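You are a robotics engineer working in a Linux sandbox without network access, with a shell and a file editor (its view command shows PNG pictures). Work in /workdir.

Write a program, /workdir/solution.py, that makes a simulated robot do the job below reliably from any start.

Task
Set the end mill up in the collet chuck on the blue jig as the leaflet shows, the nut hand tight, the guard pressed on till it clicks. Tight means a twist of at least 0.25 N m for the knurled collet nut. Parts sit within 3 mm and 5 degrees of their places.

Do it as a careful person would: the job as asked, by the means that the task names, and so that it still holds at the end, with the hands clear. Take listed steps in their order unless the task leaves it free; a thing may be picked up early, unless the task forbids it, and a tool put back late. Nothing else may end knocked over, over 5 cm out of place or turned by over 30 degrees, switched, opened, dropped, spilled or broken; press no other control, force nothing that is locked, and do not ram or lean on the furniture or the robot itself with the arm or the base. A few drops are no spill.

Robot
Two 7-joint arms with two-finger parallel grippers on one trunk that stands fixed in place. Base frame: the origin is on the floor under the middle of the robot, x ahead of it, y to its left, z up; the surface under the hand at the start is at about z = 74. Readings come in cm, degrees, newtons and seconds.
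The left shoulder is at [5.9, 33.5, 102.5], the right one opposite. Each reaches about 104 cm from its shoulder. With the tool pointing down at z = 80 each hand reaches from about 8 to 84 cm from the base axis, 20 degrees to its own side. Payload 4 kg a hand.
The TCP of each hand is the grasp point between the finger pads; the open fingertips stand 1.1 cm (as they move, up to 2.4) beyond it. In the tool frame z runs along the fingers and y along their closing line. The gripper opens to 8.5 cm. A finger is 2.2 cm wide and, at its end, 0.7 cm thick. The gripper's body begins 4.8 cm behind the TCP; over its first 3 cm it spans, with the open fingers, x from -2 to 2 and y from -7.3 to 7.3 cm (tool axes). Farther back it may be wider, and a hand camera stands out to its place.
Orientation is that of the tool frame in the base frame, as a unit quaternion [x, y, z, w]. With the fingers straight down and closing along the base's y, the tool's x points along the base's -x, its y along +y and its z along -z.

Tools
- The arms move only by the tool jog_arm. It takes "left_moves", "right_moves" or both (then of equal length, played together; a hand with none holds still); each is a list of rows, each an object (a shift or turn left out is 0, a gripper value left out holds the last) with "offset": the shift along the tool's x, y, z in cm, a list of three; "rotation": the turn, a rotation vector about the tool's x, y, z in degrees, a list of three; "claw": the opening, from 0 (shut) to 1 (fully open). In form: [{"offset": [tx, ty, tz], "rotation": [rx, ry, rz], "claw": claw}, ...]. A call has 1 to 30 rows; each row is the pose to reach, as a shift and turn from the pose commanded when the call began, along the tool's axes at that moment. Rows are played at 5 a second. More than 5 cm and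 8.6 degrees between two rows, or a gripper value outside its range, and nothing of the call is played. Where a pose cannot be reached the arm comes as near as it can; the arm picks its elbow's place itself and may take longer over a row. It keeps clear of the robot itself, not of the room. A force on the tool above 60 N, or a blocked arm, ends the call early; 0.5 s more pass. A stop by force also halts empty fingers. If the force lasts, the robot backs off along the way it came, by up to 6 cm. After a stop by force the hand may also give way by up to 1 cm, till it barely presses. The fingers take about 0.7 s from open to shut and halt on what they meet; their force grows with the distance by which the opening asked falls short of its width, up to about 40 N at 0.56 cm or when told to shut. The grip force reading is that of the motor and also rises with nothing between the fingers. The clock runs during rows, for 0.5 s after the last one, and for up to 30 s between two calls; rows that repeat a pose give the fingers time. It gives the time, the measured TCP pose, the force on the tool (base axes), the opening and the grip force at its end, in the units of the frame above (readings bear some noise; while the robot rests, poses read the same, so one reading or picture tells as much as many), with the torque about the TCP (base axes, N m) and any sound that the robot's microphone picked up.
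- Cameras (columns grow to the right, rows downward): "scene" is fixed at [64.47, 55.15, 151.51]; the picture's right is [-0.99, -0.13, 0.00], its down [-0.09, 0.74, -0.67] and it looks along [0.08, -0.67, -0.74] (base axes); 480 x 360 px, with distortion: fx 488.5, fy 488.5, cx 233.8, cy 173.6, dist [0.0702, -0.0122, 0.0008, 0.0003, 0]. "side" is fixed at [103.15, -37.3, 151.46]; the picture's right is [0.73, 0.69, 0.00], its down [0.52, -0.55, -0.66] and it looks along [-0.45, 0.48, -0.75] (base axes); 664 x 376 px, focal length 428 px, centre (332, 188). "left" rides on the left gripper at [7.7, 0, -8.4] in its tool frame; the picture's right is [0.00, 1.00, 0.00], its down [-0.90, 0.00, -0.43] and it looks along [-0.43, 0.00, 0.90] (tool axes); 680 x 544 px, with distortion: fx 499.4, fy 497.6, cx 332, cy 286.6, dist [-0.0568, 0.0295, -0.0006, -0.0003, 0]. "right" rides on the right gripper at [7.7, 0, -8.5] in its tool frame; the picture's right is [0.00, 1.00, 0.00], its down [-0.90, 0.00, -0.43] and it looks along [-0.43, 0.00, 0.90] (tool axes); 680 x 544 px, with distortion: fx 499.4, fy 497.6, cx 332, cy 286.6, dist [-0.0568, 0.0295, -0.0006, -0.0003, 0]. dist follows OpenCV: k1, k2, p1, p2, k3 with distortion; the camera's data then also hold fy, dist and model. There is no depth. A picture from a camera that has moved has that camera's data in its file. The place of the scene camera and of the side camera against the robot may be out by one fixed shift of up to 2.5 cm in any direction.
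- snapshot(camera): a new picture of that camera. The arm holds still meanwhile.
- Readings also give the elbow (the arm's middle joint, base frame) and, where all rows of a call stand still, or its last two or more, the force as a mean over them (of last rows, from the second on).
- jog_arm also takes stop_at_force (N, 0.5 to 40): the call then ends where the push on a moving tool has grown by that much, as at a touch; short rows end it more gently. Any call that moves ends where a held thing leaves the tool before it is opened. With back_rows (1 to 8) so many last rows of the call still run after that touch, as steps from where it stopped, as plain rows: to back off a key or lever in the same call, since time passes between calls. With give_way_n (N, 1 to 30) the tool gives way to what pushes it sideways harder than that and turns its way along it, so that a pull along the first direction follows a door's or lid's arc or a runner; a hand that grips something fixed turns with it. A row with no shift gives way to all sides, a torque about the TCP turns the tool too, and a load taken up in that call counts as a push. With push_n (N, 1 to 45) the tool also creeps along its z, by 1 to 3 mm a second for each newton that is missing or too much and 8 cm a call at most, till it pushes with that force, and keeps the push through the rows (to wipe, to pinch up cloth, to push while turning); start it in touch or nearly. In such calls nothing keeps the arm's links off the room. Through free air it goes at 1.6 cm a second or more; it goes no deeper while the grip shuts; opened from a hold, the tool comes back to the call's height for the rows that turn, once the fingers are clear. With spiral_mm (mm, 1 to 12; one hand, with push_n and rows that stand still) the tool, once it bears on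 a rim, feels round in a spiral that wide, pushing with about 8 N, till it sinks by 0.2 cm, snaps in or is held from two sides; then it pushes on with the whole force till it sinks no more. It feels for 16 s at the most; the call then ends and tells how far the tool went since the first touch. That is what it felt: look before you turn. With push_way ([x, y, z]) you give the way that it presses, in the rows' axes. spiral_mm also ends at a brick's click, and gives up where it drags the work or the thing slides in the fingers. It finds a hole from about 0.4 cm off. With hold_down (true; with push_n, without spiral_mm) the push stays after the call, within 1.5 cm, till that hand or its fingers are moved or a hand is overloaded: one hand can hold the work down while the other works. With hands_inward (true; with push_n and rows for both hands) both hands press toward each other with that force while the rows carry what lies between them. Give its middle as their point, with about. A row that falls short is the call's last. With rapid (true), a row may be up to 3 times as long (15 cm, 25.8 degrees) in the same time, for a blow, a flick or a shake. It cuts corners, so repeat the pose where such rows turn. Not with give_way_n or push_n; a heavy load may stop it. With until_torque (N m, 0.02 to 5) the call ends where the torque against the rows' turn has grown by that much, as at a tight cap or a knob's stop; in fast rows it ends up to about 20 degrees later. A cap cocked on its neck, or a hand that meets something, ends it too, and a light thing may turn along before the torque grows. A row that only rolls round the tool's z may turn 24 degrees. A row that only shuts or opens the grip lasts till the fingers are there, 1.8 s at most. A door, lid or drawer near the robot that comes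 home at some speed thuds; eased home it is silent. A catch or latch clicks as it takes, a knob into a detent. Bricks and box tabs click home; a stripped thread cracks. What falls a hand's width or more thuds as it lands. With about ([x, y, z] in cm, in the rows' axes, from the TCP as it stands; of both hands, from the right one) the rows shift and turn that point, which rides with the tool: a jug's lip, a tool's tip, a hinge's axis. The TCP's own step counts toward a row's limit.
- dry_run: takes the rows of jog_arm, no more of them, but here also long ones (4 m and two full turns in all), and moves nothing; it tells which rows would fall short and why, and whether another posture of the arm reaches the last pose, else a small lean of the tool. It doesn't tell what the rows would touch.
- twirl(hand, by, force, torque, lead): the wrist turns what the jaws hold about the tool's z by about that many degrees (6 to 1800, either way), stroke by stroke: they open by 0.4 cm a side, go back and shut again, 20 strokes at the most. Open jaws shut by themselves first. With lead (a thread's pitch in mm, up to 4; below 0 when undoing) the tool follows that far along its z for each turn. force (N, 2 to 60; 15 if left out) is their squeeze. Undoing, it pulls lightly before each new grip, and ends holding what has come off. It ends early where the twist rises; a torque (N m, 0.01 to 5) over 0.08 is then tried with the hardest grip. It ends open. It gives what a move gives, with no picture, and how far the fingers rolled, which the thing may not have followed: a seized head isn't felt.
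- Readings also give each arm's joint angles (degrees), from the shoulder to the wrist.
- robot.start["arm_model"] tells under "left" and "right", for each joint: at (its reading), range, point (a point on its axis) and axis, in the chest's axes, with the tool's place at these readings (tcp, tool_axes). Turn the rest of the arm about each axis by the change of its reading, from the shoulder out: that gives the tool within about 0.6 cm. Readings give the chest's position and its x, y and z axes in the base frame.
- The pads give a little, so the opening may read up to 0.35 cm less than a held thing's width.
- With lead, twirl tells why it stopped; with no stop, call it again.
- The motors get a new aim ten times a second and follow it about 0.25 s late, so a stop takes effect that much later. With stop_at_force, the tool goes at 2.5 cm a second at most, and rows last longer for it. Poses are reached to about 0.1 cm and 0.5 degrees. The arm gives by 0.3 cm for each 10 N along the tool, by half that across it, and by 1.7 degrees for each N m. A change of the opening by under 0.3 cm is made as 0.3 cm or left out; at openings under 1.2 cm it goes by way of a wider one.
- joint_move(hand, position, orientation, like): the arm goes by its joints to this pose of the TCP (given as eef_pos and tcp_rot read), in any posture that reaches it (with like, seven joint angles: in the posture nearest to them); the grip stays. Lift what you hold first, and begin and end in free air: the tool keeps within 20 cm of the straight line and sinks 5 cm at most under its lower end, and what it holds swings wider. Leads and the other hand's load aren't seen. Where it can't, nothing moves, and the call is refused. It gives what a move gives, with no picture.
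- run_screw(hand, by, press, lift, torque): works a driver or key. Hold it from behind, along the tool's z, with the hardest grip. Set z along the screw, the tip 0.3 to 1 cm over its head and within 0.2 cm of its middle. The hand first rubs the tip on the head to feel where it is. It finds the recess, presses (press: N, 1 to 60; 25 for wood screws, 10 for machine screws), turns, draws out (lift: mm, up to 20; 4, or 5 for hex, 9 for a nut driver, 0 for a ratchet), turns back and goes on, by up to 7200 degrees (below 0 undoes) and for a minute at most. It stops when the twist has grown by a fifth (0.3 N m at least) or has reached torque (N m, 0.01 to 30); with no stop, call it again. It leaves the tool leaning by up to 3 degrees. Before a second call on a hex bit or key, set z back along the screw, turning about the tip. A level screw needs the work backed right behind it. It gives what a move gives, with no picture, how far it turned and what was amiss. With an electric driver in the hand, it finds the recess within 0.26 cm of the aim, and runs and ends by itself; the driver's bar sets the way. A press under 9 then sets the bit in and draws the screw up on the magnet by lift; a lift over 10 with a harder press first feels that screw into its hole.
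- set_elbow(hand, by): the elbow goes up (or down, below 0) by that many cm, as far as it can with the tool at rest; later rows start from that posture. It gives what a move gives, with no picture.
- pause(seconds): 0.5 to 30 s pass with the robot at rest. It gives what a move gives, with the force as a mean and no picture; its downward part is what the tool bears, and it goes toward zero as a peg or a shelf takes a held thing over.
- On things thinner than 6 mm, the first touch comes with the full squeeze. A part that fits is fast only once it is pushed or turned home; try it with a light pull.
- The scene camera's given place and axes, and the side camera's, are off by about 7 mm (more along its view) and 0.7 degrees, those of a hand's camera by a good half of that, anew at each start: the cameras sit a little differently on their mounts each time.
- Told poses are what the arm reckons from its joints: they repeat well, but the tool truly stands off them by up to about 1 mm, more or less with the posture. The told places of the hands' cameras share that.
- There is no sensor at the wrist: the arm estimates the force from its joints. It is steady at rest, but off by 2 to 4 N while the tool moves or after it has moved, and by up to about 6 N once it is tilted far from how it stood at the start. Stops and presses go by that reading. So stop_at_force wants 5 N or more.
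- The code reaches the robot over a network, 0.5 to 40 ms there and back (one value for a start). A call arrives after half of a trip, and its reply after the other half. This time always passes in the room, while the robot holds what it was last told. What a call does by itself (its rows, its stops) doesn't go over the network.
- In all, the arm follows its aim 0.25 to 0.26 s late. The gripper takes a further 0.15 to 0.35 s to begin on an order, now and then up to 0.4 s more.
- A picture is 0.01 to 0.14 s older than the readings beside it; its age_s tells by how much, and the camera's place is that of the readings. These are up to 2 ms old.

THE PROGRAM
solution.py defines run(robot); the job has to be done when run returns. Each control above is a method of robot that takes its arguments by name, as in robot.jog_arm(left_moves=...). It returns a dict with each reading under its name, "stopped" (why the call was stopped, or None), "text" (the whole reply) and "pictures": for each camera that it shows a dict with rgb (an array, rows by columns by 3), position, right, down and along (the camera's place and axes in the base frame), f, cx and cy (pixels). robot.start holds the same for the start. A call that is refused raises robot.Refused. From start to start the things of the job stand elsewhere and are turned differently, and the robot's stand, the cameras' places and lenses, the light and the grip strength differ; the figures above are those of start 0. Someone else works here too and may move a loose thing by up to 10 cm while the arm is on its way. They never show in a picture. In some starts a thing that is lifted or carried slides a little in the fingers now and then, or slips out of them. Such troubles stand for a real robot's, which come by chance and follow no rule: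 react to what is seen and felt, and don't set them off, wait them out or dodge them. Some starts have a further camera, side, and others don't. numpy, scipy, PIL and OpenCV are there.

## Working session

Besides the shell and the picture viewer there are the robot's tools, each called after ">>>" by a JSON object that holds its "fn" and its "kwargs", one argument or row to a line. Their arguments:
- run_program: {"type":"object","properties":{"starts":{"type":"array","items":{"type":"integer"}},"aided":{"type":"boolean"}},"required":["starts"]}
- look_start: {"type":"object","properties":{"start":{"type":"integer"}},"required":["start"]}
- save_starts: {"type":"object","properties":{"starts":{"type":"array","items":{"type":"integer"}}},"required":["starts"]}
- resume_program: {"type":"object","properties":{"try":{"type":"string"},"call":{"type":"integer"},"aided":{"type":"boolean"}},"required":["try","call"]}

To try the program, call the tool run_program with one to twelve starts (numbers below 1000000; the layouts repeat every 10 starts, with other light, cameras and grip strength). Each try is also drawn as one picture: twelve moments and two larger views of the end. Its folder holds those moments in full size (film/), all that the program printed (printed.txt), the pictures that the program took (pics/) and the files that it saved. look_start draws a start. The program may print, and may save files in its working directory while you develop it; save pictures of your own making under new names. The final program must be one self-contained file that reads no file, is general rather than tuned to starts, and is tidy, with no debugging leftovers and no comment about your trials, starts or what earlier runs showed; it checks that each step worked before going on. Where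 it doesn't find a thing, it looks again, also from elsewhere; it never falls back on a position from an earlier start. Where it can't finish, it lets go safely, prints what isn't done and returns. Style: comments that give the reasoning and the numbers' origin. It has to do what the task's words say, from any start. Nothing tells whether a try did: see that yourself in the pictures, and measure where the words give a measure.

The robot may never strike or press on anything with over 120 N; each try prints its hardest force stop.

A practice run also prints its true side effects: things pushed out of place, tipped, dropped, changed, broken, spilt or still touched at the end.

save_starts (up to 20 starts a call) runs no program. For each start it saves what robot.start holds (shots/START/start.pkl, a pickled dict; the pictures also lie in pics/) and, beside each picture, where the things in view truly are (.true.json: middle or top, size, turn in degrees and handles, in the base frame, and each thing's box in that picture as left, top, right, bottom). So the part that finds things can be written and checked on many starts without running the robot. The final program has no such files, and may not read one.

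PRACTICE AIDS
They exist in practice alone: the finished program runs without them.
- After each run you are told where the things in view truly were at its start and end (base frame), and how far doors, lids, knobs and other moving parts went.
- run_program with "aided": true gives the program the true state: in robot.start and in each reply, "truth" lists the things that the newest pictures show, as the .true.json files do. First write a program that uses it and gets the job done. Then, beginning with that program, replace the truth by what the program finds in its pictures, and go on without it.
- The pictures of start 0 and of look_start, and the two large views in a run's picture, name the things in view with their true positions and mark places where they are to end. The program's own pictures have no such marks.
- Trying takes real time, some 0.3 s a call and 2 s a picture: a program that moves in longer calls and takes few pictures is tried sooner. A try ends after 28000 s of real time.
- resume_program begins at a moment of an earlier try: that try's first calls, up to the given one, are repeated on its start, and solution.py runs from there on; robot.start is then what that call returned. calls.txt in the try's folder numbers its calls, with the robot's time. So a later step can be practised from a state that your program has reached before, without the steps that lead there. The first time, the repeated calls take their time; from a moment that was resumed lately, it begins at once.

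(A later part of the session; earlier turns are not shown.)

```bash
cd /workdir && sed -n 1,340p src/60_job.py
```

```text
# --------------------------------------------------------------------------- the job

# least: the score that it beats where it is, and falls short of where it isn't; width: what the
# jaws close on; reach: how far below its top the fingers may come, so that they stay clear of its
# rack and of the chuck; lying: its tilt when it lies on the table; seat: its top when in place,
# over the jig's foot; into: the thing whose top it has to find; rack and slot: where it is kept,
# and its top's place there.
Part = namedtuple("Part", "name shape least length width reach lying seat into rack slot")
PARTS = [Part("holder", HOLDER, 0.36, 12.3, 3.0, 2.65, 76, 14.0, "jig", "stand", (0, 0, 14.0)),
         Part("collet", COLLET, 0.45, 3.8, 2.0, 1.55, 90, 15.0, "holder", "block", (-6, 0, 5.2)),
         Part("mill", MILL, 0.24, 8.9, 1.0, 3.75, 90, 20.1, "collet", "block", (0, 0, 9.3)),
         Part("nut", NUT, 0.45, 2.6, 4.2, 2.25, 90, 15.85, "mill", None, None),
         Part("guard", GUARD, 0.42, 3.6, 1.8, 1.9, 90, 20.55, "mill", "block", (6, 0, 5.0))]
# What stands on the table at the start: its origin's height, and the turn after which it looks the same.
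STANDING = [("jig", JIG, 0, 180), ("stand", STAND, 0, 90), ("block", BLOCK, 0, 180), ("nut", NUT, 2.6, 1)]

# Whatever stands on the table, seen or not, is no higher than the holder in its stand.
CLUTTER = Body(Shape([Box((45, -60, 0), (95, 60, 14))]), frame(TABLE * UP))
# Places to look down on; a picture takes in about 45 x 30 cm of the table.
LOOKOUTS = [(67, 14), (67, -14), (57, 0), (78, 0), (58, 32), (58, -32), (78, 30), (78, -30)]
SEEN = 0.6                      # the jig, a rack and the nut score 0.7 to 0.95, anything else 0.5 at most
PLAY = 1.8                      # the jaws come down this much wider than the part
TOUCH = 8                       # a force that tells of a touch: twice the error of the estimate
# The angle between the fingers and the part's downward axis, whether the camera is on the side of
# its foot, and what that way of holding it counts against a plan. The arms don't reach the jig
# with the fingers straight down; the flat angles are for parts that lie.
STYLES = [(25, False, 0), (18, False, 1), (35, False, 2), (50, False, 4), (65, False, 0), (65, True, 2),
          (78, False, 0), (78, True, 2), (90, False, 1), (90, True, 3), (102, False, 5)]

Load = namedtuple("Load", "arm part origin")        # origin: the tool pose at which it was taken
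Plan = namedtuple("Plan", "cost arm grip goal")     # grip: the tool pose at the part; goal: the part's pose after


def note(*words):
    pass


def pads(part):
    """The middle of the pads' ends in the tool frame, when they hold the part."""
    return UP * (finger_reach(part.width) - 1.07)


def grip_on(part, heading, tilt, under=False, depth=None):
    """The tool pose, in the part's frame, that has its axis through the middle of the pads, at a depth below its top."""
    axes = tool_axes(heading, tilt, under)
    depth = part.reach - abs(axes[2]) @ (1.1, 0, 1.07) if depth is None else depth
    return frame(-depth * UP - axes @ pads(part), axes)


class Job:
    def __init__(self, robot):
        self.rig = Rig(robot)
        self.things = {}                # bodies by name, where they were last seen
        self.last_seen = {}             # poses by name: where to look first for what has gone missing
        self.racked = {part.name for part in PARTS}     # the parts that stand where they are kept
        self.placed = []                # the parts that sit in the chuck
        self.shunned = []               # tool poses that have not worked out
        self.load = None
        self.calibrated = self.tight = self.clicked = False

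    def others(self, *names):
        return [body for name, body in self.things.items() if name not in names]

    def forget(self, name):
        if name in self.things:
            self.last_seen[name] = self.things.pop(name).pose

    # ----------------------------------------------------------------------- getting about

    def go(self, arm, pose, load=None, make_room=True):
        """Travels to a pose over all that is on the table; an idle other hand makes room."""
        def travel():
            return arm.travel(pose, [CLUTTER, arm.other.body] + [self.things[name] for name in self.placed], load)

        distance, angle = apart(arm.pose, pose)
        if distance < 0.3 and angle < 1.5:
            return
        taken = distances(apply(pose, arm.body.shape.skin), [arm.other.body]).min() < 4
        if not taken and travel():
            return
        self.check_hold()
        if make_room and not (self.load and self.load.arm is arm.other):
            self.park(arm.other)
            if travel():
                return
            self.check_hold()
        self.shunned.append(pose)
        raise Trouble(f"the {arm.side} arm does not get to {np.round(pose[:3, 3])}")

    def park(self, arm):
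        self.go(arm, frame((58, 27 * arm.outward, TABLE + 28), tool_axes(-10 * arm.outward, 25)), make_room=False)

    def look_from(self, arm, pose):
        self.go(arm, pose)
        if arm.gap < OPEN - 0.3:
            arm.open(OPEN)
        return arm.look()

    def post(self, arm):
        """The pose from which a hand watches the chuck from its side, almost level and across the other's view."""
        return viewpoint(self.things["jig"].pose[:3, 3] + 17 * UP, 25, tool_axes(-58 * arm.outward, 50, True))

    # ----------------------------------------------------------------------- finding

    def survey(self, place):
        """Looks straight down on a place of the table; gives the view."""
        arm = self.rig.left if place[1] > 0 else self.rig.right
        view = self.look_from(arm, viewpoint(np.r_[place, TABLE], 37, tool_axes(-10 * arm.outward, 28)))
        self.take_stock(view)
        return view

    def slant_views(self, target, count):
        """Views down on a point at 45 degrees, from sides that are easy to reach, open and well apart."""
        around, options, views = circle(target[2], 1.5, 0.5, target[:2])[0], [], []
        for arm, heading in itertools.product(self.rig.arms, range(0, 360, 20)):
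            pose = viewpoint(target, 30, tool_axes(heading, 20, True))
            cost = arm.strain(pose) + max(-arm.outward * target[1], 0)
            if np.isfinite(cost) and distances(apply(pose, hand_shape(OPEN).skin), self.others()).min() > 2:
                cost += 20 * hidden(around, (pose @ CAMERA)[:3, 3], self.others()).mean()
                options.append((cost, heading, arm, pose))
        options.sort(key=lambda option: option[0])
        while options and len(views) < count:
            _, heading, arm, pose = options.pop(0)
            with contextlib.suppress(Trouble):      # then it is the next best side
                views.append(self.look_from(arm, pose))
                options = [option for option in options if 50 < abs(wrap(option[1] - heading)) < 130]
        return views

    def take_stock(self, view):
        """Notes the racks and the nut where they show in a view, and the jig if it is not known yet."""
        for name, shape, height, period in STANDING["jig" in self.things:None if "nut" in self.racked else -1]:
            others = self.others(name, *self.stock(name))
            fits = [fit_on_table([view], Body(shape, pose), others)
                    for pose in sweep(view, shape, frame((TABLE + height) * UP), period, others, 3)]
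            for pose, score in credible(view, shape, fits, others)[:1]:
                note(name, "surveyed", score, pose)
                # Nobody moves a thing by over 10 cm; what looks like it farther off is something else.
                if score > SEEN and (name not in self.things or apart(pose, self.things[name].pose)[0] < 13):
                    self.set_standing(name, Body(shape, self.right_way_round(view, pose) if name == "block" else pose))

    def right_way_round(self, view, block):
        """The block looks the same from both ends: it lies as it last did or, when first seen, with the orange guard at its end."""
        ways = [block, turned(block, 180 * UP, block[:3, 3])]
        if "block" in self.last_seen:
            return min(ways, key=lambda way: apart(way, self.last_seen["block"])[1])
        ends = [view.project(apply(way, (6, 0, 4.5))) for way in ways]
        redness = [np.divide(*cv2.getRectSubPix(view.rgb, (9, 9), (end.real, end.imag)).mean((0, 1))[:2]) for end in ends]
        return ways[int(np.argmax(redness))]

    def stock(self, rack):
        return [part.name for part in PARTS if part.rack == rack and part.name in self.racked]

    def set_standing(self, name, body):
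        """Notes where a thing stands; the parts in a rack go with it."""
        for part in PARTS:
            if part.rack == name and part.name in self.racked:
                axes = self.things[part.name].pose[:3, :3] if part.name in self.things else np.eye(3)
                self.things[part.name] = Body(part.shape, frame(apply(body.pose, part.slot), axes))
        self.things[name], self.last_seen[name] = body, body.pose

    def get_bearings(self):
        """Finds the jig, and measures it and the hands' cameras against each other."""
        for number, place in enumerate(LOOKOUTS):
            self.survey(place)
            if number > 0 and "jig" in self.things:
                break
        else:
            raise Trouble("the jig is not to be seen")
        jig, views = self.things["jig"].pose, []
        for arm in self.rig.arms:
            # Near and far, steep and flat, and with the camera both ways up, so that its errors show.
            for distance, heading, tilt, under in ((20, 30, 25, False), (26, 0, 45, False), (24, 85, 25, True)):
                axes = tool_axes(-heading * arm.outward, tilt, under)
                views.append(self.look_from(arm, viewpoint(jig[:3, 3] + 7 * UP, distance, axes)))
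            views.append(self.look_from(arm, self.post(arm)))
        jig, mounts = calibrate(views, jig)
        fits = [scores([view], Body(JIG, jig), [])[0] for view in views]
        note("calibrated", np.array(fits), jig, *[np.r_[m[:3, 3], turn_of(m[:3, :3])] for m in mounts.values()])
        if np.median(fits) < SEEN:
            del self.things["jig"]
            raise Trouble("the cameras do not agree on where the jig is")
        self.things["jig"], self.calibrated = Body(JIG, jig), True
        for arm in self.rig.arms:
            arm.mount = mounts[arm.side]

    def fit(self, views, part, pose, reach, rise=(0, 0)):
        """An upright part's best fit within reach of a pose sideways and within rise (lowest, highest) of its height."""
        others = self.others(part.name)
        shifts = grid((level(0), reach, 0.1), (level(90), reach, 0.1), (UP, (rise[1] - rise[0]) / 2, 0.1))
        pose, _ = search(views, part.shape, [pose], shifts + np.mean(rise) * UP, others)
        lean = 0.3 if len(views) == 1 else 2        # one view tells little of height and lean
        return refine(views, Body(part.shape, respin(views[0], part.shape, pose, others)), others,
                      [0.2, 0.2, lean / 8, lean, lean, 3], frame(apply(pose, part.shape.middle)))

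    def measure(self, view, part, reach):
        """Measures the part anew in a close view, by way of its rack if it is in one."""
        name = part.rack if part.name in self.racked and part.rack else part.name
        shape = self.things[name].shape
        pose, score = fit_on_table([view], self.things[name], self.others(name), reach)
        note(name, "measured", score, pose)
        if score < (0.8 * SEEN if part.name in self.racked else 0.6 * part.least):
            for gone in [name] + self.stock(name):
                self.forget(gone)
            raise Trouble(f"the {name} is no longer where it was")
        self.set_standing(name, Body(shape, pose))
        if name == part.rack:
            pose, score = self.fit([view], part, self.things[part.name].pose, 0.1)
            note(part.name, "measured", score, pose)
            self.things[part.name] = Body(part.shape, pose)

    def candidates(self, views, part, place, reach):
        """The fits (pose, score) of a part near a place, the best first: loose, or back in its rack."""
        fits = spot(views, part.shape, part.lying, place, reach, self.others())
        if part.rack in self.things:
            slot = frame(apply(self.things[part.rack].pose, part.slot))
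            if np.linalg.norm(slot[:2, 3] - place) < 2 * reach:
                fits += [self.fit(views, part, slot, 0.2), fit_cocked(views, part.shape, slot, self.others())]
        fits.sort(key=lambda fit: -fit[1])
        for pose, score in fits[:3]:
            note(part.name, "candidate", score, apply(pose, part.shape.middle), pose[:3, 2])
        return fits

    def examine(self, part, point):
        """Looks closely from three sides at what may be the part; gives the best fit there (pose, score)."""
        views = [self.survey(point[:2])] + self.slant_views(point, 2)
        pose, score = (self.candidates(views, part, point[:2], 2) or [(frame(point), 0)])[0]
        # The ends of the small parts differ only in their holes or, on the mill, in the flutes.
        ways = [pose, flipped(part.shape, pose)]
        if part.name == "mill":
            pose = max(ways, key=lambda way: flutes(views, way))
        elif part.name == "collet":
            pose = max(ways, key=lambda way: way[2, 2])
        elif part.name != "holder":
            pose, _ = max((fit_on_table(views, Body(part.shape, way), self.others(), 0.2) for way in ways),
                          key=lambda fit: fit[1])
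        return pose, score

    def locate(self, part):
        """Looks for the part, first where it went missing and then all over the table."""
        places = np.array(LOOKOUTS, float)
        if part.name in self.last_seen:
            last = self.last_seen[part.name][:2, 3]
            if np.linalg.norm(last - self.things["jig"].pose[:2, 3]) < 4:
                self.inspect(self.rig.right, part)
            places = [np.clip(last, (56, -40), (78, 40)), *sorted(places, key=lambda at: np.linalg.norm(at - last))]
        best, merit, examined = None, 0, []
        # Shiny metal mirrors the wood and may score poorly: the longer nothing better turns up, the less is asked.
        for place, enough in zip(places, np.linspace(1.15, 0.75, len(places)) * part.least):
            if part.name in self.things:
                return
            view = self.survey(place)
            if part.name in self.racked:
                continue
            views = [view] + self.slant_views(np.r_[place, TABLE + 2], 1)
            for pose, score in self.candidates(views, part, place, 12)[:3]:
                point = apply(pose, part.shape.middle)
                if merit < enough and score > 0.7 * part.least and all(np.linalg.norm(point - seen) > 2 for seen in examined):
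                    examined.append(point)
                    with contextlib.suppress(Trouble):          # out of reach: then it is not worth knowing
                        best, merit = max((best, merit), self.examine(part, point), key=lambda fit: fit[1])
            if merit > enough:
                self.things[part.name] = Body(part.shape, best)
                if part.rack in self.things and apart(frame(apply(self.things[part.rack].pose, part.slot)), best)[0] < 0.5:
                    self.racked.add(part.name)
                note(part.name, "found", merit, best, apply(best, part.shape.middle), part.name in self.racked)
        if part.name not in self.things:
            self.racked.discard(part.name)          # the next search is for the part by itself
            raise Trouble(f"the {part.name} is not to be seen")

    # ----------------------------------------------------------------------- planning

    def seat(self, part):
        """The part's pose in the chuck: at its height over the jig, and centred on what it sits in."""
        jig = self.things["jig"].pose
        centre = self.things["holder" if part.name == "nut" else part.into].pose[:2, 3]
        return frame(np.r_[centre, jig[2, 3] + part.seat], jig[:3, :3])

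    def awkwardness(self, arm, part, tool, watched=False, shut=False):
        """Hard postures and little room on the way down to a tool pose; inf where it can't be done."""
        cost = arm.strain(tool)
        if np.isfinite(cost):
            carrying = max(10, TABLE + 20 + part.length - tool[2, 3])
            cost += arm.strain(shifted(tool, carrying * UP)) + (wrap(heading_of(tool[:3, 2]) + 25 * arm.outward) / 70) ** 2
            cost += sum(6 for pose in self.shunned if apart(pose, tool)[1] < 25 and np.linalg.norm((pose - tool)[:2, 3]) < 3)
            skin = hand_shape(0 if shut else part.width + PLAY).skin
            points = np.vstack([apply(shifted(tool, rise * UP), skin) for rise in (0, 2, 5, 9, 14, 19)])
            rooms = [distances(points, [body]).min() for body in self.others(part.name)]
            if watched:
                rooms.append(distances(points, [Body(hand_shape(OPEN), self.post(arm.other))]).min() - 4)
            cost += sum(2 / room if room > 0.1 else np.inf for room in rooms)
        return cost

    def grips(self, part, pose, styles):
        """The ways to take a part at a pose: their cost, the arm, the tool pose, and the heading and style on the part."""
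        skin = np.vstack([hand_shape(part.width).skin, hand_shape(part.width + PLAY).skin])
        lowest = heading_of(-pose[2, :3]) if abs(pose[2, 2]) < 0.99 else 0      # the side it lies on
        for (tilt, under, cost, *depth), turn in itertools.product(styles, range(0, 360, 10)):
            grip = pose @ grip_on(part, lowest + turn, tilt, under, *depth)
            if grip[2, 2] > -0.67 or abs(grip[2, 1]) > 0.4:     # the hand too flat, or the jaws far from level
                continue
            short = max(TABLE + 0.15 - apply(grip, skin)[:, 2].min(), 0)        # the table keeps the fingers this much higher
            grip = shifted(grip, short * UP)
            for arm in self.rig.arms:
                across = max(-arm.outward * pose[1, 3], 0)
                if across < 12 and short < 0.95:
                    total = cost + self.awkwardness(arm, part, grip) + (short / 0.3) ** 2 + (grip[2, 1] / 0.2) ** 2 + across
                    if np.isfinite(total):
                        yield total, arm, grip, lowest + turn, tilt, under

    def plans_to_seat(self, part, pose):
        seat = self.seat(part)

        @functools.lru_cache(maxsize=None)
        def at_seat(arm, heading, tilt, under):
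            return self.awkwardness(arm, part, shifted(seat, 0.7 * UP) @ grip_on(part, heading, tilt, under), True)

        for cost, arm, grip, heading, tilt, under in self.grips(part, pose, STYLES):
            # The holder's slots have to face the keys; failing that it is stood on them and taken afresh.
            spins = [(bearing - heading, 30 * (part.name == "holder")) for bearing in range(0, 360, 10)]
            for spin, extra in spins + [(90, 0), (270, 0)] * (part.name == "holder"):
                yield Plan(cost + extra + at_seat(arm, round(heading + spin) % 360, tilt, under),
                           arm, grip, seat @ frame(axes=rotation(spin * UP)))

    def plans_to_lay(self, part, pose):
        """For a part on its head, or one that lies badly: it is laid down in the open, to be taken afresh."""
        depths = [1.5] if part.name == "holder" else {1.0, part.length / 2, part.length - 1.0}
        styles = itertools.product((45, 65, 90, 115, 135), (False, True), [0], depths)
        for cost, arm, grip, heading, _, _ in sorted(self.grips(part, pose, styles), key=lambda way: way[0])[:8]:
            near = np.array([57, 16 * arm.outward, TABLE + 1])
            spots = near + grid((level(0), 2, 2), (level(90), 16, 2))
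            merit = np.minimum(distances(spots, self.others(part.name)), 10) - 0.1 * np.linalg.norm(spots - near, axis=1)
            for bearing in range(0, 360, 30):
                goal = (frame(spots[merit.argmax()] * (1, 1, 0), rotation(bearing * UP)) @ resting(part.shape, part.lying)
                        @ frame(axes=rotation(-heading * UP)))
                # With its top toward the robot it is easiest to take.
                yield Plan(cost + self.awkwardness(arm, part, goal @ inverse(pose) @ grip) + (wrap(bearing - 180) / 90) ** 2,
                           arm, grip, goal)

    def plan(self, part):
```

```bash
cd /workdir && sed -n 341,700p src/60_job.py
```

```text
        """The easiest way to take the part and set it in or, failing that, to lay it down better; or None."""
        pose = self.things[part.name].pose
        ways = [pose]
        if part.name == "collet" and abs(pose[2, 2]) < 0.9:     # either end may go on top
            ways.append(flipped(part.shape, pose))
        for plans in (self.plans_to_seat, self.plans_to_lay):
            best, way = min(((plan, way) for way in ways for plan in plans(part, way)),
                            key=lambda pair: pair[0].cost, default=(None, None))
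            if best and np.isfinite(best.cost):
                self.things[part.name] = Body(part.shape, way)
                note("plan", best.cost, best.arm.side, heading_of(best.grip[:3, 2]), best.grip, "then", best.goal @ inverse(way) @ best.grip)
                return best
        return None

    def openings(self, part):
        """The shifts that would bring a part into the open, the best first."""
        pose, others, options = self.things[part.name].pose, self.others(part.name), []
        skin, axis = apply(pose, part.shape.skin), pose[:3, 2]
        # The middles of the two fingers, for each level line across the part on which they might close.
        lines = np.array([level(heading) for heading in range(0, 180, 10) if abs(level(heading) @ axis) < 0.1])
        jaws = skin.mean(0) + (part.width + PLAY + 1.4) / 2 * np.array([lines, -lines])
        for shift in (length * level(heading) for length in (3, 5, 8, 12) for heading in range(0, 360, 10)):
            free = min(distances(skin + share * shift, others).min() for share in np.linspace(0.1, 1, 10)) > -0.15
            if free and (skin + shift)[:, 0].min() > TABLE_FRONT + 5:
                room = distances((jaws + shift).reshape(-1, 3), others).reshape(2, -1).min(0).max()
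                # Room for the jaws counts most; then a short push, and along its axis, so that it does not roll on.
                rolling = abs(np.cross(unit(shift), axis)[2])
                options.append((np.linalg.norm(shift) / 4 + 2 * rolling - 6 * min(room, 2.5), shift))
        return [shift for _, shift in sorted(options, key=lambda option: option[0])]

    def pushes(self, part, shift):
        """The ways to push a part by a shift with the shut fingertips: their cost, the arm, its first and last pose."""
        body, tips, way = self.things[part.name], hand_shape(0).skin, unit(shift)
        skin = apply(body.pose, part.shape.skin)
        for heading, aside in itertools.product(range(0, 360, 30), (-0.9, 0, 0.9)):
            axes = tool_axes(heading, 15)
            first = frame(skin.mean(0) + aside * np.cross(UP, way) - finger_reach(0) * axes[:, 2], axes)
            first = shifted(first, (skin[:, 2].min() + 0.3 - apply(first, tips)[:, 2].min()) * UP)
            while distances(apply(first, tips), [body]).min() < 0.4:
                first = shifted(first, -0.3 * way)
            arm = self.rig.left if first[1, 3] > 0 else self.rig.right
            stops = [shifted(first, share * (shift + 0.5 * way)) for share in (0, 0.33, 0.67, 1)]
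            costs = list(itertools.takewhile(np.isfinite, (self.awkwardness(arm, part, stop, shut=True) for stop in stops)))
            if len(costs) == len(stops):
                yield max(costs) + 3 * abs(aside), arm, first, stops[-1]

    # ----------------------------------------------------------------------- picking

    def nudge(self, part):
        """Pushes a part that leaves the jaws no room out into the open, to be looked for afresh."""
        pushes = next(filter(None, (list(self.pushes(part, shift)) for shift in self.openings(part))), None)
        self.forget(part.name)
        self.racked.discard(part.name)
        if not pushes:
            raise Trouble(f"there is no room to take the {part.name}")
        _, arm, first, last = min(pushes, key=lambda push: push[0])
        note(part.name, "nudge", first, last)
        self.go(arm, shifted(first, 14 * UP))
        arm.open(0)
        self.shunned.append(first)      # if it has to be pushed again, then in another way
        for pose in (first, last):
            if arm.move(pose, 0.5, stop_at_force=TOUCH)["stopped"]:
                break
        self.last_seen[part.name] = arm.pose
        arm.move(shifted(arm.pose, 0.5 * unit(first[:3, 3] - last[:3, 3])))

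    def pick(self, part, plan):
        """Takes the part; gives the arm, the part's pose in its tool frame and the pose that it is bound for."""
        _, arm, grip, _ = plan
        self.go(arm.other, self.post(arm.other))
        view = self.look_from(arm, shifted(grip, max(12, TABLE + 17 - grip[2, 3]) * UP))
        self.take_stock(view)
        self.measure(view, part, 1.5 if part.name in self.racked else 0.5)
        plan = self.plan(part)
        if plan is None:
            raise Trouble(f"there is less room round the {part.name} than it seemed")
        _, arm, grip, goal = plan
        before = self.things[part.name].pose
        held = inverse(grip) @ before
        # The fingers stop a little over its highest point for a last look: someone may have moved it.
        over = max(apply(before, part.shape.skin)[:, 2].max() + 2 - apply(grip, hand_shape(part.width).skin)[:, 2].min(), 3)
        arm.open(part.width + PLAY)
        self.go(arm, shifted(grip, max(over, arm.pose[2, 3] - grip[2, 3]) * UP))
        arm.move(shifted(grip, over * UP), 1, stop_at_force=TOUCH)
        self.measure(arm.look(), part, 0.4)
        grip = shifted(grip, (self.things[part.name].pose - before)[:3, 3] * (1, 1, 0))
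        arm.move(shifted(grip, (over - 1) * UP))
        arm.move(grip, step=0.4, stop_at_force=TOUCH)
        self.forget(part.name)
        self.racked.discard(part.name)
        if apart(arm.pose, grip)[0] > 0.5:
            self.shunned.append(grip)
            raise Trouble(f"the hand touched something on its way to the {part.name}")
        arm.open(0)
        note(part.name, "gap", arm.gap)
        if abs(arm.gap - part.width) > 0.35:
            arm.open(part.width + PLAY)
            raise Trouble(f"the jaws missed the {part.name}")
        self.load = Load(arm, part, arm.pose)
        if before[2, 2] < 0.9:      # held off its middle it may swing down, so it is turned only where there is room for that
            arm.move(shifted(arm.pose, (TABLE + 14 + part.length - arm.pose[2, 3]) * UP), 2)
            self.check_hold()
        return arm, held, goal

    def check_hold(self):
        if self.load and self.load.arm.gap < self.load.part.width - 0.45:
            (arm, part, _), self.load = self.load, None
            self.last_seen[part.name] = arm.pose
            note(part.name, "slipped", arm.pose)
            raise Trouble(f"the {part.name} slipped out of the fingers")

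    def let_go(self):
        (arm, part, _), self.load = self.load, None
        arm.open(part.width + PLAY)
        self.last_seen[part.name] = arm.pose

    def set_down(self, tool, load):
        """Lowers what is held to a tool pose, or till it touches, and lets go of it."""
        arm = self.load.arm
        self.go(arm, shifted(tool, (self.load.part.length + 1) * UP), load)
        arm.move(tool, 0.4, stop_at_force=TOUCH)
        self.let_go()

    def lay_down(self, part, held, goal):
        tool = goal @ inverse(held)
        lowest = min(apply(goal, part.shape.skin)[:, 2].min(), apply(tool, hand_shape(part.width).skin)[:, 2].min())
        self.set_down(shifted(tool, (TABLE + 0.15 - lowest) * UP), Body(part.shape, held))

    def put_back(self):
        """Takes a part that is still in the fingers back to where it came from."""
        if self.load:
            self.rig.call("pause", seconds=0.5)
            self.check_hold()
            _, part, origin = self.load
            self.set_down(origin, Body(part.shape, inverse(origin) @ self.last_seen[part.name]))

    # ----------------------------------------------------------------------- placing

    def chuck_views(self, arm, hiding):
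        """Both hands' views of the chuck, each set right by the jig in it."""
        return [register(each.look(), self.things["jig"], self.others("jig") + hiding) for each in (arm, arm.other)]

    def sight(self, arm, part, held):
        """Measures how the part lies in the fingers, where it may have slid or swung."""
        views = self.chuck_views(arm, [Body(part.shape, arm.pose @ held)])
        tool, others = views[0].hands[0].pose, self.others()
        # The flat jaws keep its axis in the plane between them.
        held = turned(held, swing_to(held[:3, 2], held[:3, 2] * (1, 0, 1)), pads(part))
        pose = tool @ shifted(held, (0, -held[1, 3], 0))
        across, axis = np.cross(tool[:3, 1], pose[:3, 2]), pose[:3, 2]
        about = frame(apply(tool, pads(part)), np.column_stack([across, tool[:3, 1], axis]))
        for swing, slide in ((12, 1.2), (60, 2.4)):
            poses = [turned(pose, turn * tool[:3, 1], about[:3, 3]) for turn in steps(swing, 1.5)]
            found, _ = search(views, part.shape, poses, grid((axis, slide, 0.1), (across, slide / 2, 0.1)), others)
            found, score = refine(views, Body(part.shape, respin(views[0], part.shape, found, others, 12)), others,
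                                  [0.3, 0.04, 0.3, 0.3, 3, 0.01], about)
            note(part.name, "held", score, found, apply(found, -part.length * UP), "expected", apply(pose, -part.length * UP))
            if score > max(part.least, 0.35):
                return inverse(arm.pose) @ found
        raise Trouble(f"the {part.name} is not to be made out in the fingers")

    def lower(self, held, way):
        """Lowers what is held through some poses till it touches; gives how far it is then above the last one."""
        arm = self.load.arm
        for pose in way:
            if arm.move(pose @ inverse(held), 0.25, stop_at_force=TOUCH)["stopped"]:
                break
        self.check_hold()
        note(self.load.part.name, "lowered", arm.pose @ held, "to go", (arm.pose @ held - way[-1])[:3, 3], arm.read("ft_force"))
        return (arm.pose @ held - way[-1])[2, 3]

    def insert(self, arm, part, held, seat):
        """Carries the part over the chuck, lines it up by sight and lowers it in."""
        mouth = self.things[part.into].pose[:3, 3] + 9.8 * UP * (part.into == "jig")     # the jig's keys are its top
        hover = frame(mouth + (part.length + 2) * UP, seat[:3, :3])
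        # The collet goes in deeper than the fingers can follow; it drops the rest.
        end = shifted(seat, (0.7 if part.name == "collet" else -0.1) * UP)
        # The way halts just before the mouth and the seat, so that the arm meets them on its aim.
        way = [shifted(hover, -1.5 * UP), shifted(end, 1.6 * UP), end]
        self.go(arm, hover @ inverse(held), Body(part.shape, held))
        self.go(arm.other, self.post(arm.other))
        misses = 0
        for _ in range(12):
            self.check_hold()
            held = self.sight(arm, part, held)
            if not np.isfinite(self.awkwardness(arm, part, shifted(seat, 0.7 * UP) @ inverse(held))):
                raise Trouble(f"the {part.name} hangs askew in the fingers")
            distance, angle = apart(arm.pose @ held, hover)
            if distance < 0.4 and angle < 4:
                # The narrowest mouth, the collet's, catches the mill from 0.13 cm off. If the part
                # lands on the rim twice, the next tries go round the aim by about that much.
                short = self.lower(held, [shifted(pose, 0.15 * level(137 * misses) * (misses > 1)) for pose in way])
                # The slots take the keys within 1.5 degrees; else the holder stays on a key's bevel.
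                for spin in (2.5, -2.5, 5, -5):
                    if part.name == "holder" and 0.45 < short < 1.6:
                        spun = end @ frame(axes=rotation(spin * UP))
                        arm.move(shifted(spun, 1.6 * UP) @ inverse(held))
                        short = self.lower(held, [spun])
                if short < (1.6 if part.name == "holder" else 0.45):
                    return self.let_go()
                misses += 1
            arm.move(hover @ inverse(held), 1.5)
        self.shunned.append(arm.pose)
        raise Trouble(f"the {part.name} does not go in")

    def inspect(self, arm, part, sunk=0.0, over=0.28):
        """Looks for the part in the chuck from two sides, notes it if it is there, and tells whether it sits right."""
        seat = shifted(self.seat(part), -sunk * UP)
        self.go(arm, viewpoint(seat[:3, 3] - UP, 21, tool_axes(-25 * arm.outward, 55)))
        self.go(arm.other, self.post(arm.other))
        arm.open(OPEN)
        pose, score = self.fit(self.chuck_views(arm, [Body(part.shape, seat)]), part, seat, 0.4, (-0.6, 4))
        off = pose[:3, 3] - seat[:3, 3]
        note(part.name, "inspected", score, pose, off)
        if score < part.least:
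            return False
        self.things[part.name] = Body(part.shape, pose)
        # The task allows 0.3 cm and 5 degrees.
        right = abs(off).max() < 0.28 and off[2] < over and pose[2, 2] > np.cos(np.radians(4))
        if right and part.name not in self.placed:
            self.placed.append(part.name)
        return right

    def install(self, part):
        plan = self.plan(part)
        if plan is None:
            return self.nudge(part)
        arm, held, goal = self.pick(part, plan)
        if goal[2, 2] < 0.9:
            return self.lay_down(part, held, goal)
        self.insert(arm, part, held, goal)
        if not self.inspect(arm, part):
            raise Trouble(f"the {part.name} does not sit right")

    def tighten(self, nut):
        """Screws the nut down in quarter turns about its own axis, till it resists."""
        arm, seat = self.rig.right, shifted(self.seat(nut), -0.3 * UP)
        gone = firm = 0

        def grip(heading, sink=0.0):
            return shifted(frame(seat[:3, 3]) @ grip_on(nut, heading, 28), -sink * UP)

        self.go(arm.other, self.post(arm.other))
        self.go(arm, shifted(grip(30), 9 * UP))
        arm.open(nut.width + 1.4)
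        if arm.move(grip(30), 0.5, stop_at_force=TOUCH)["stopped"]:
            raise Trouble("the hand touched something on its way to the nut")
        # It is down after three turns: twelve strokes. A weak grip may then slip without the twist
        # being felt; the pads hold about 0.02 N m for each newton, so from 13 N on that is tight too.
        for _ in range(24):
            arm.move(grip(75))
            arm.open(0)
            squeeze = float(arm.read("gripper_force"))
            if abs(arm.gap - nut.width) > 0.35 or squeeze < 13:
                arm.open(nut.width + 1.4)
                raise Trouble("the jaws do not hold the nut")
            # The twist is estimated from the joints, to within 0.25 N m; so twice the twist needed
            # is asked for, if the grip is up to that. The thread draws 0.15 cm in a turn.
            reply = arm.play([grip(75 - turn, 0.15 * turn / 360) for turn in range(6, 91, 6)],
                             until_torque=np.clip(squeeze / 65, 0.35, 0.5))
            gone += 75 - heading_of(arm.pose[:3, 2])
            firm += gone > 1080 and "torque" in (reply["stopped"] or "")
            note("stroke", gone, bool(reply["stopped"]), heading_of(arm.pose[:3, 2]), arm.read("moment")[2], arm.gap, squeeze, arm.read("ft_force"))
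            arm.open(nut.width + 1.4)
            if firm == 3:
                break
        arm.move(grip(30))
        # Its thread has drawn it down by 0.45 cm, or it has only jammed on top.
        self.tight = self.inspect(arm, nut, 0.45, 0.15)
        if not self.tight:
            raise Trouble("the nut has not come tight")
        self.rig.clicks = 0             # the next one is the guard's

    def press(self, guard):
        """Presses on the guard with the shut fingertips, harder each time, till it clicks."""
        arm, top, axes = self.rig.right, self.things["guard"].pose[:3, 3], tool_axes(25, 25)
        touch = frame(top - axes @ (-0.8, 0, finger_reach(0)), axes)        # the tips' lower edge on its middle
        self.go(arm, shifted(touch, 3 * UP))
        arm.open(0)
        for force in (20, 27, 34):      # push fits take 6 to 30 N
            arm.move(shifted(touch, 0.6 * UP))
            arm.move(shifted(touch, -1.8 * UP), 0.15, stop_at_force=force)
            note("guard", "pressed", arm.pose[:3, 3] - touch[:3, 3], arm.read("ft_force"))
            if self.rig.clicks:
                break
        arm.move(shifted(touch, 3 * UP))
        self.clicked = self.inspect(arm, guard) and self.rig.clicks > 0
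        if not self.clicked:
            raise Trouble("the guard has not clicked home")

    def steps_left(self):
        """What is still to do, in the leaflet's order: each step in words, how often it may fail, and the means to it."""
        if not self.calibrated:
            yield "find the jig", 3, self.get_bearings
        for part in PARTS:
            if part.name not in self.things:
                yield f"find the {part.name}", 4, functools.partial(self.locate, part)
            if part.name not in self.placed:
                yield f"put the {part.name} in place", 12, functools.partial(self.install, part)
            if part.name == "nut" and not self.tight:
                yield "tighten the nut", 4, functools.partial(self.tighten, part)
            if part.name == "guard" and not self.clicked:
                yield "press the guard on", 3, functools.partial(self.press, part)


def attempt(words, *acts):
    """Does the acts in turn; tells whether they worked out, and prints why if not."""
    try:
        for act in acts:
            act()
    except Trouble as trouble:
        print(f"To {words}: {trouble}.")
        return False
    return True


def run(robot):
    job, setbacks = Job(robot), Counter()
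    for _ in range(80):                 # without a mishap it takes eight steps
        words, patience, act = next(job.steps_left(), (None, 0, None))
        if setbacks[words] >= patience:
            break
        setbacks[words] += not attempt(words, job.put_back, act)
    attempt("put down what is held", job.put_back)
    if job.load:
        job.let_go()
    for arm in job.rig.arms:
        attempt("clear the hands", functools.partial(job.park, arm))
    left = [words for words, _, _ in job.steps_left()]
    print("Not done: " + ", ".join(left) + "." if left else "Done.")
```

```bash
cd /workdir && cat dev/dv.py dev/hook.py dev/ed.py dev/x_drop2.py; cat /tmp/g1.py; cat /tmp/h1.py; nproc
```

```text
"""offline views + overlays"""
from rl import *
from lib import *
import lib,time
class FA:
    def __init__(s,side): s.side=side; s.mount=np.eye(4)
ARMS={'left':FA('left'),'right':FA('right')}
def hands(r): return [Body(hand_shape(round(r[s+'_finger_gap'],2)),frame(r[s+'_eef_pos'],Rotation.from_quat(r[s+'_tcp_rot']).as_matrix())) for s in('left','right')]
def mk(L,i):
    side=L[i][1]['camera']; v=View(pic(L,i),side,hands(reading(L,i))[::1 if side=='left' else -1]); v.pose=v.told@ARMS[v.side].mount; v.i=i; return v
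def overlay(v,bodies,others=(),size=None,sc=3,mid=None,text=''):
    P=[v.outline(b,[o for o in list(others)+list(bodies) if o is not b]) for b in bodies]
    px=np.concatenate([v.project(p[0]) for p in P]); nm=np.concatenate([p[1] for p in P]); ag=v.agreement(px,nm)
    if mid is None: mid=(px.real.min()+px.real.max())/2+1j*(px.imag.min()+px.imag.max())/2 if len(px) else 340+270j
    if size is None: size=max(np.ptp(px.real),np.ptp(px.imag))+30 if len(px) else 400; sc=480/size
    W=int(size*sc); M=np.array([[sc,0,W/2-sc*mid.real],[0,sc,W/2-sc*mid.imag]])
    im=cv2.warpAffine(v.rgb,M,(W,W),flags=cv2.INTER_CUBIC); im=np.clip(255*(np.maximum(im,0)/255)**.75,0,255).astype(np.uint8)
    for p,a in zip(px,ag):
        q=M@[p.real,p.imag,1]; cv2.circle(im,(int(q[0]*16),int(q[1]*16)),16,(0,255,0) if a>.4 else (255,0,0),-1,cv2.LINE_AA,4)
    if getattr(v,'pose')[2,1]>0.3: im=im[::-1,::-1].copy()
    cv2.putText(im,f"{getattr(v,'i','')} {text}",(3,14),0,0.5,(255,255,0),1); return im
def showmount():
    for a in ARMS.values(): print(a.side,a.mount[:3,3],turn_of(a.mount[:3,:3]))

def cal(L,idx):
    for a in ARMS.values(): a.mount=np.eye(4)
    V=[mk(L,i) for i in idx]; jig,m=calibrate(V,frame((73.3,2.2,74)))
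    for k in m: ARMS[k].mount=m[k]
    print('jig',jig[:3,3],heading_of(jig[:3,0]),np.array([scores([v],Body(JIG,jig),[])[0] for v in V]),np.array([scores([v],Body(v.hands[0].shape,shifted(v.hands[0].pose,v.pose[:3,3]-(v.told@m[v.side])[:3,3])),[])[0] for v in V])); showmount(); return jig
def calc(n,idx=None):
    import os
    L=loadlog(n); f=f'/tmp/cal{n}.pkl'
    if idx is not None or not os.path.exists(f):
        jig=cal(L,idx); pickle.dump((jig,{k:a.mount for k,a in ARMS.items()}),open(f,'wb'))
    jig,m=pickle.load(open(f,'rb'))
    for k in m: ARMS[k].mount=m[k]
    return L,jig
class FakeRobot:
    class Refused(Exception): pass
    def __init__(s,start): s.start=start
def jobat(n,i,L=None):
    """the Job as it stood at call i of a logged run"""
    L=L or loadlog(n); job=Job(FakeRobot(L[0][2])); job.rig.reading=reading(L,i)
    d,things,mounts=pickle.load(open(path(n)+'/states.pkl','rb'))[i]
    job.__dict__.update(d); job.things={k:Body(getattr(lib,k.upper()),p) for k,p in things.items()}
    for a,m in zip(job.rig.arms,mounts): a.mount=m; ARMS[a.side].mount=m
    return L,job

# ---- development hook (not part of the final program)
import pickle, traceback
np.set_printoptions(suppress=True, precision=2, linewidth=200)
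import builtins
_NOTES = open('notes.txt', 'w')
def jot(*a, **k): builtins.print(*a, file=_NOTES, flush=True)
def print(*a, **k): jot('**', *a); builtins.print(f'[{len(TAP.log)-1}]', *a)
class Tap:
    def __init__(s, robot):
        s._r = robot; s.Refused = robot.Refused; s.start = robot.start; s.log = [('start', {}, robot.start)]; s.truth = {}; s.states = {}
        s._t(robot.start)
    def _t(s, rep):
        T = rep.get('truth')
        if T:
            for t in (T['things'] if isinstance(T, dict) else T): s.truth[t['name'].split()[-1]] = t
    def __getattr__(s, name):
        def f(**kw):
            try: rep = getattr(s._r, name)(**kw)
            except s.Refused as e:
                s.log.append((name, kw, {'refused': str(e)})); jot('   >> REFUSED', name, e); raise
            s.log.append((name, kw, rep)); s._t(rep); s.states[len(s.log)-1] = state()
            extra = [l.split('; the commanded')[0] for l in rep['text'].split('\n') if l and not l.startswith(('left_', 'right_', 'time_s', 'chest', 'left joints', 'right joints', 'stops so far'))]
            if extra and name != 'snapshot': jot('   >>', len(s.log) - 1, extra)
            return rep
        return f
    def save(s):
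        out = []
        for n, kw, rep in s.log:
            rep = dict(rep)
            if n == 'snapshot' or n == 'start':
                rep['pictures'] = {k: dict(v, rgb=cv2.imencode('.png', np.asarray(v['rgb']))[1]) for k, v in rep['pictures'].items()}
            out.append((n, kw, rep))
        pickle.dump(out, open('log.pkl', 'wb')); pickle.dump(s.states, open('states.pkl', 'wb'))
import time as _time
_t0 = _time.time()
def note(*w):
    def f(x):
        if isinstance(x, np.ndarray) and x.shape == (4, 4):
            return f"@{x[:3,3]} yaw {heading_of(x[:3,0]):.1f} axis {np.degrees(x[:2,2]).round(1) if x[2,2] > .9 else x[:3,2]}"
        return f"{x:.2f}" if isinstance(x, (float, np.floating)) else str(x)
    T = [TAP.truth[k] for k in w[:2] if isinstance(k, str) and k in TAP.truth]
    jot(f"[{len(TAP.log)-1} {_time.time()-_t0:.0f}s]", *map(f, w), *[f"  T {t['centre']} {t['yaw']} {t['tilt']} {t['foot_top_z']}" for t in T], flush=True)
JOB = None
_init = Job.__init__
def _new(self, robot):
    global JOB
    _init(self, robot); JOB = self
    if globals().get('RESUME'): restore(self, *RESUME)
Job.__init__ = _new
def state():
    if JOB is None: return None
    d = {k: (v.copy() if hasattr(v, 'copy') else v) for k, v in JOB.__dict__.items() if k not in ('rig', 'things', 'load') and not callable(v)}
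    return d, {k: b.pose for k, b in JOB.things.items()}, [a.mount for a in JOB.rig.arms]
def restore(job, n, call):
    import glob
    d, things, mounts = pickle.load(open(f'/workdir/runs/{n}/states.pkl', 'rb'))[call]
    job.__dict__.update(d); job.things = {k: Body(globals()[k.upper()], p) for k, p in things.items()}
    for a, m in zip(job.rig.arms, mounts): a.mount = m
_run = run
def run(robot):
    global TAP
    if 'arm_model' not in robot.start: robot.start['arm_model'] = pickle.load(open('/workdir/shots/0/start.pkl', 'rb'))['arm_model']
    TAP = Tap(robot)
    if 'left_eef_pos' not in robot.start: TAP.start = dict(robot.pause(seconds=0.5), arm_model=robot.start['arm_model'])
    try: _run(TAP)
    finally: TAP.save()
T,V,A,J,H,S=['/workdir/src/'+f for f in ('30_things.py','40_vision.py','50_arm.py','60_job.py','10_head.py','20_shapes.py')]
def sub(f,a,b,n=1):
    s=open(f).read(); assert s.count(a)>=1,(f,a); assert n!=1 or s.count(a)==1,(f,a,s.count(a)); open(f,'w').write(s.replace(a,b))
def cut(f,a,b,new):
    s=open(f).read(); i=s.index(a); j=s.index(b,i) if b else len(s); open(f,'w').write(s[:i]+new+s[j:])
_go = Job.go
DROPPED=set(globals().get('SPARE',()))
def _dropgo(self, arm, pose, load=None, make_room=True):
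    if load is not None and self.load and self.load.part.name not in DROPPED:
        part=self.load.part; DROPPED.add(part.name)
        rng=np.random.default_rng(int(abs(TAP.log[0][2]['left_eef_pos'][0]*1000+TAP.log[0][2]['right_eef_pos'][1]*100))+len(DROPPED))
        lift=rng.uniform(max(part.length*.9+1,5),21); share=rng.uniform(0,.55)*(lift>12) or rng.uniform(0,.15)
        up=shifted(arm.pose,UP*lift); arm.move(up); self.check_hold()
        arm.move(between(up,frame(np.r_[pose[:2,3],up[2,3]],pose[:3,:3]),share)); self.check_hold()
        arm.open(part.width+1.5); arm.open(0); note(part.name,'DROPPED',lift,share)
        self.check_hold()
    return _go(self, arm, pose, load, make_room)
Job.go=_dropgo
from dv import *
L,job=jobat('runs/028_start22',442)
idx=[i for i in range(434,443) if L[i][0]=='snapshot']; print(idx)
V=[mk(L,i) for i in idx]; P=PARTS[4]; O=job.others()
for p,s in fit_standing(V,P.shape,np.array([72.51,-19.69]),2,O): print(apply(p,P.shape.middle),p[:3,2],s)
p=frame((72.5,-19.8,80.2)); print([scores([v],Body(P.shape,p),O) for v in V])
tile([overlay(v,[Body(P.shape,p)],O,size=300,sc=1.6) for v in V],3,'/tmp/a.png')
L=loadlog('runs/028_start23')
for i in range(344,356):
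    r=reading(L,i); print(i,L[i][0],L[i][1].get('hand') or list(L[i][1])[:1],r['left_eef_pos'],r['right_eef_pos'],r['left_ft_force'],r.get('stopped'))
from dv import *
L,job=jobat('runs/028_start21',95)
arm=job.rig.left; P=PARTS[0]
pose=frame((72.94,2.05,97.92),rotation([0,0,5.6])); held=inverse(arm.pose)@pose
print(arm.pose, held)
seat=job.seat(P)
for spin in range(0,360,15):
    t=shifted(seat@frame(axes=rotation(spin*UP)),.7*UP)@inverse(held)
    pts=apply(t,hand_shape(P.width+PLAY).skin)
    print(spin,round(heading_of(t[:3,2])),round(arm.strain(t),1),round(arm.strain(shifted(t,18*UP)),1),round(distances(pts,job.others('holder')).min(),2),round(job.awkwardness(arm,P,t),1))
2
```

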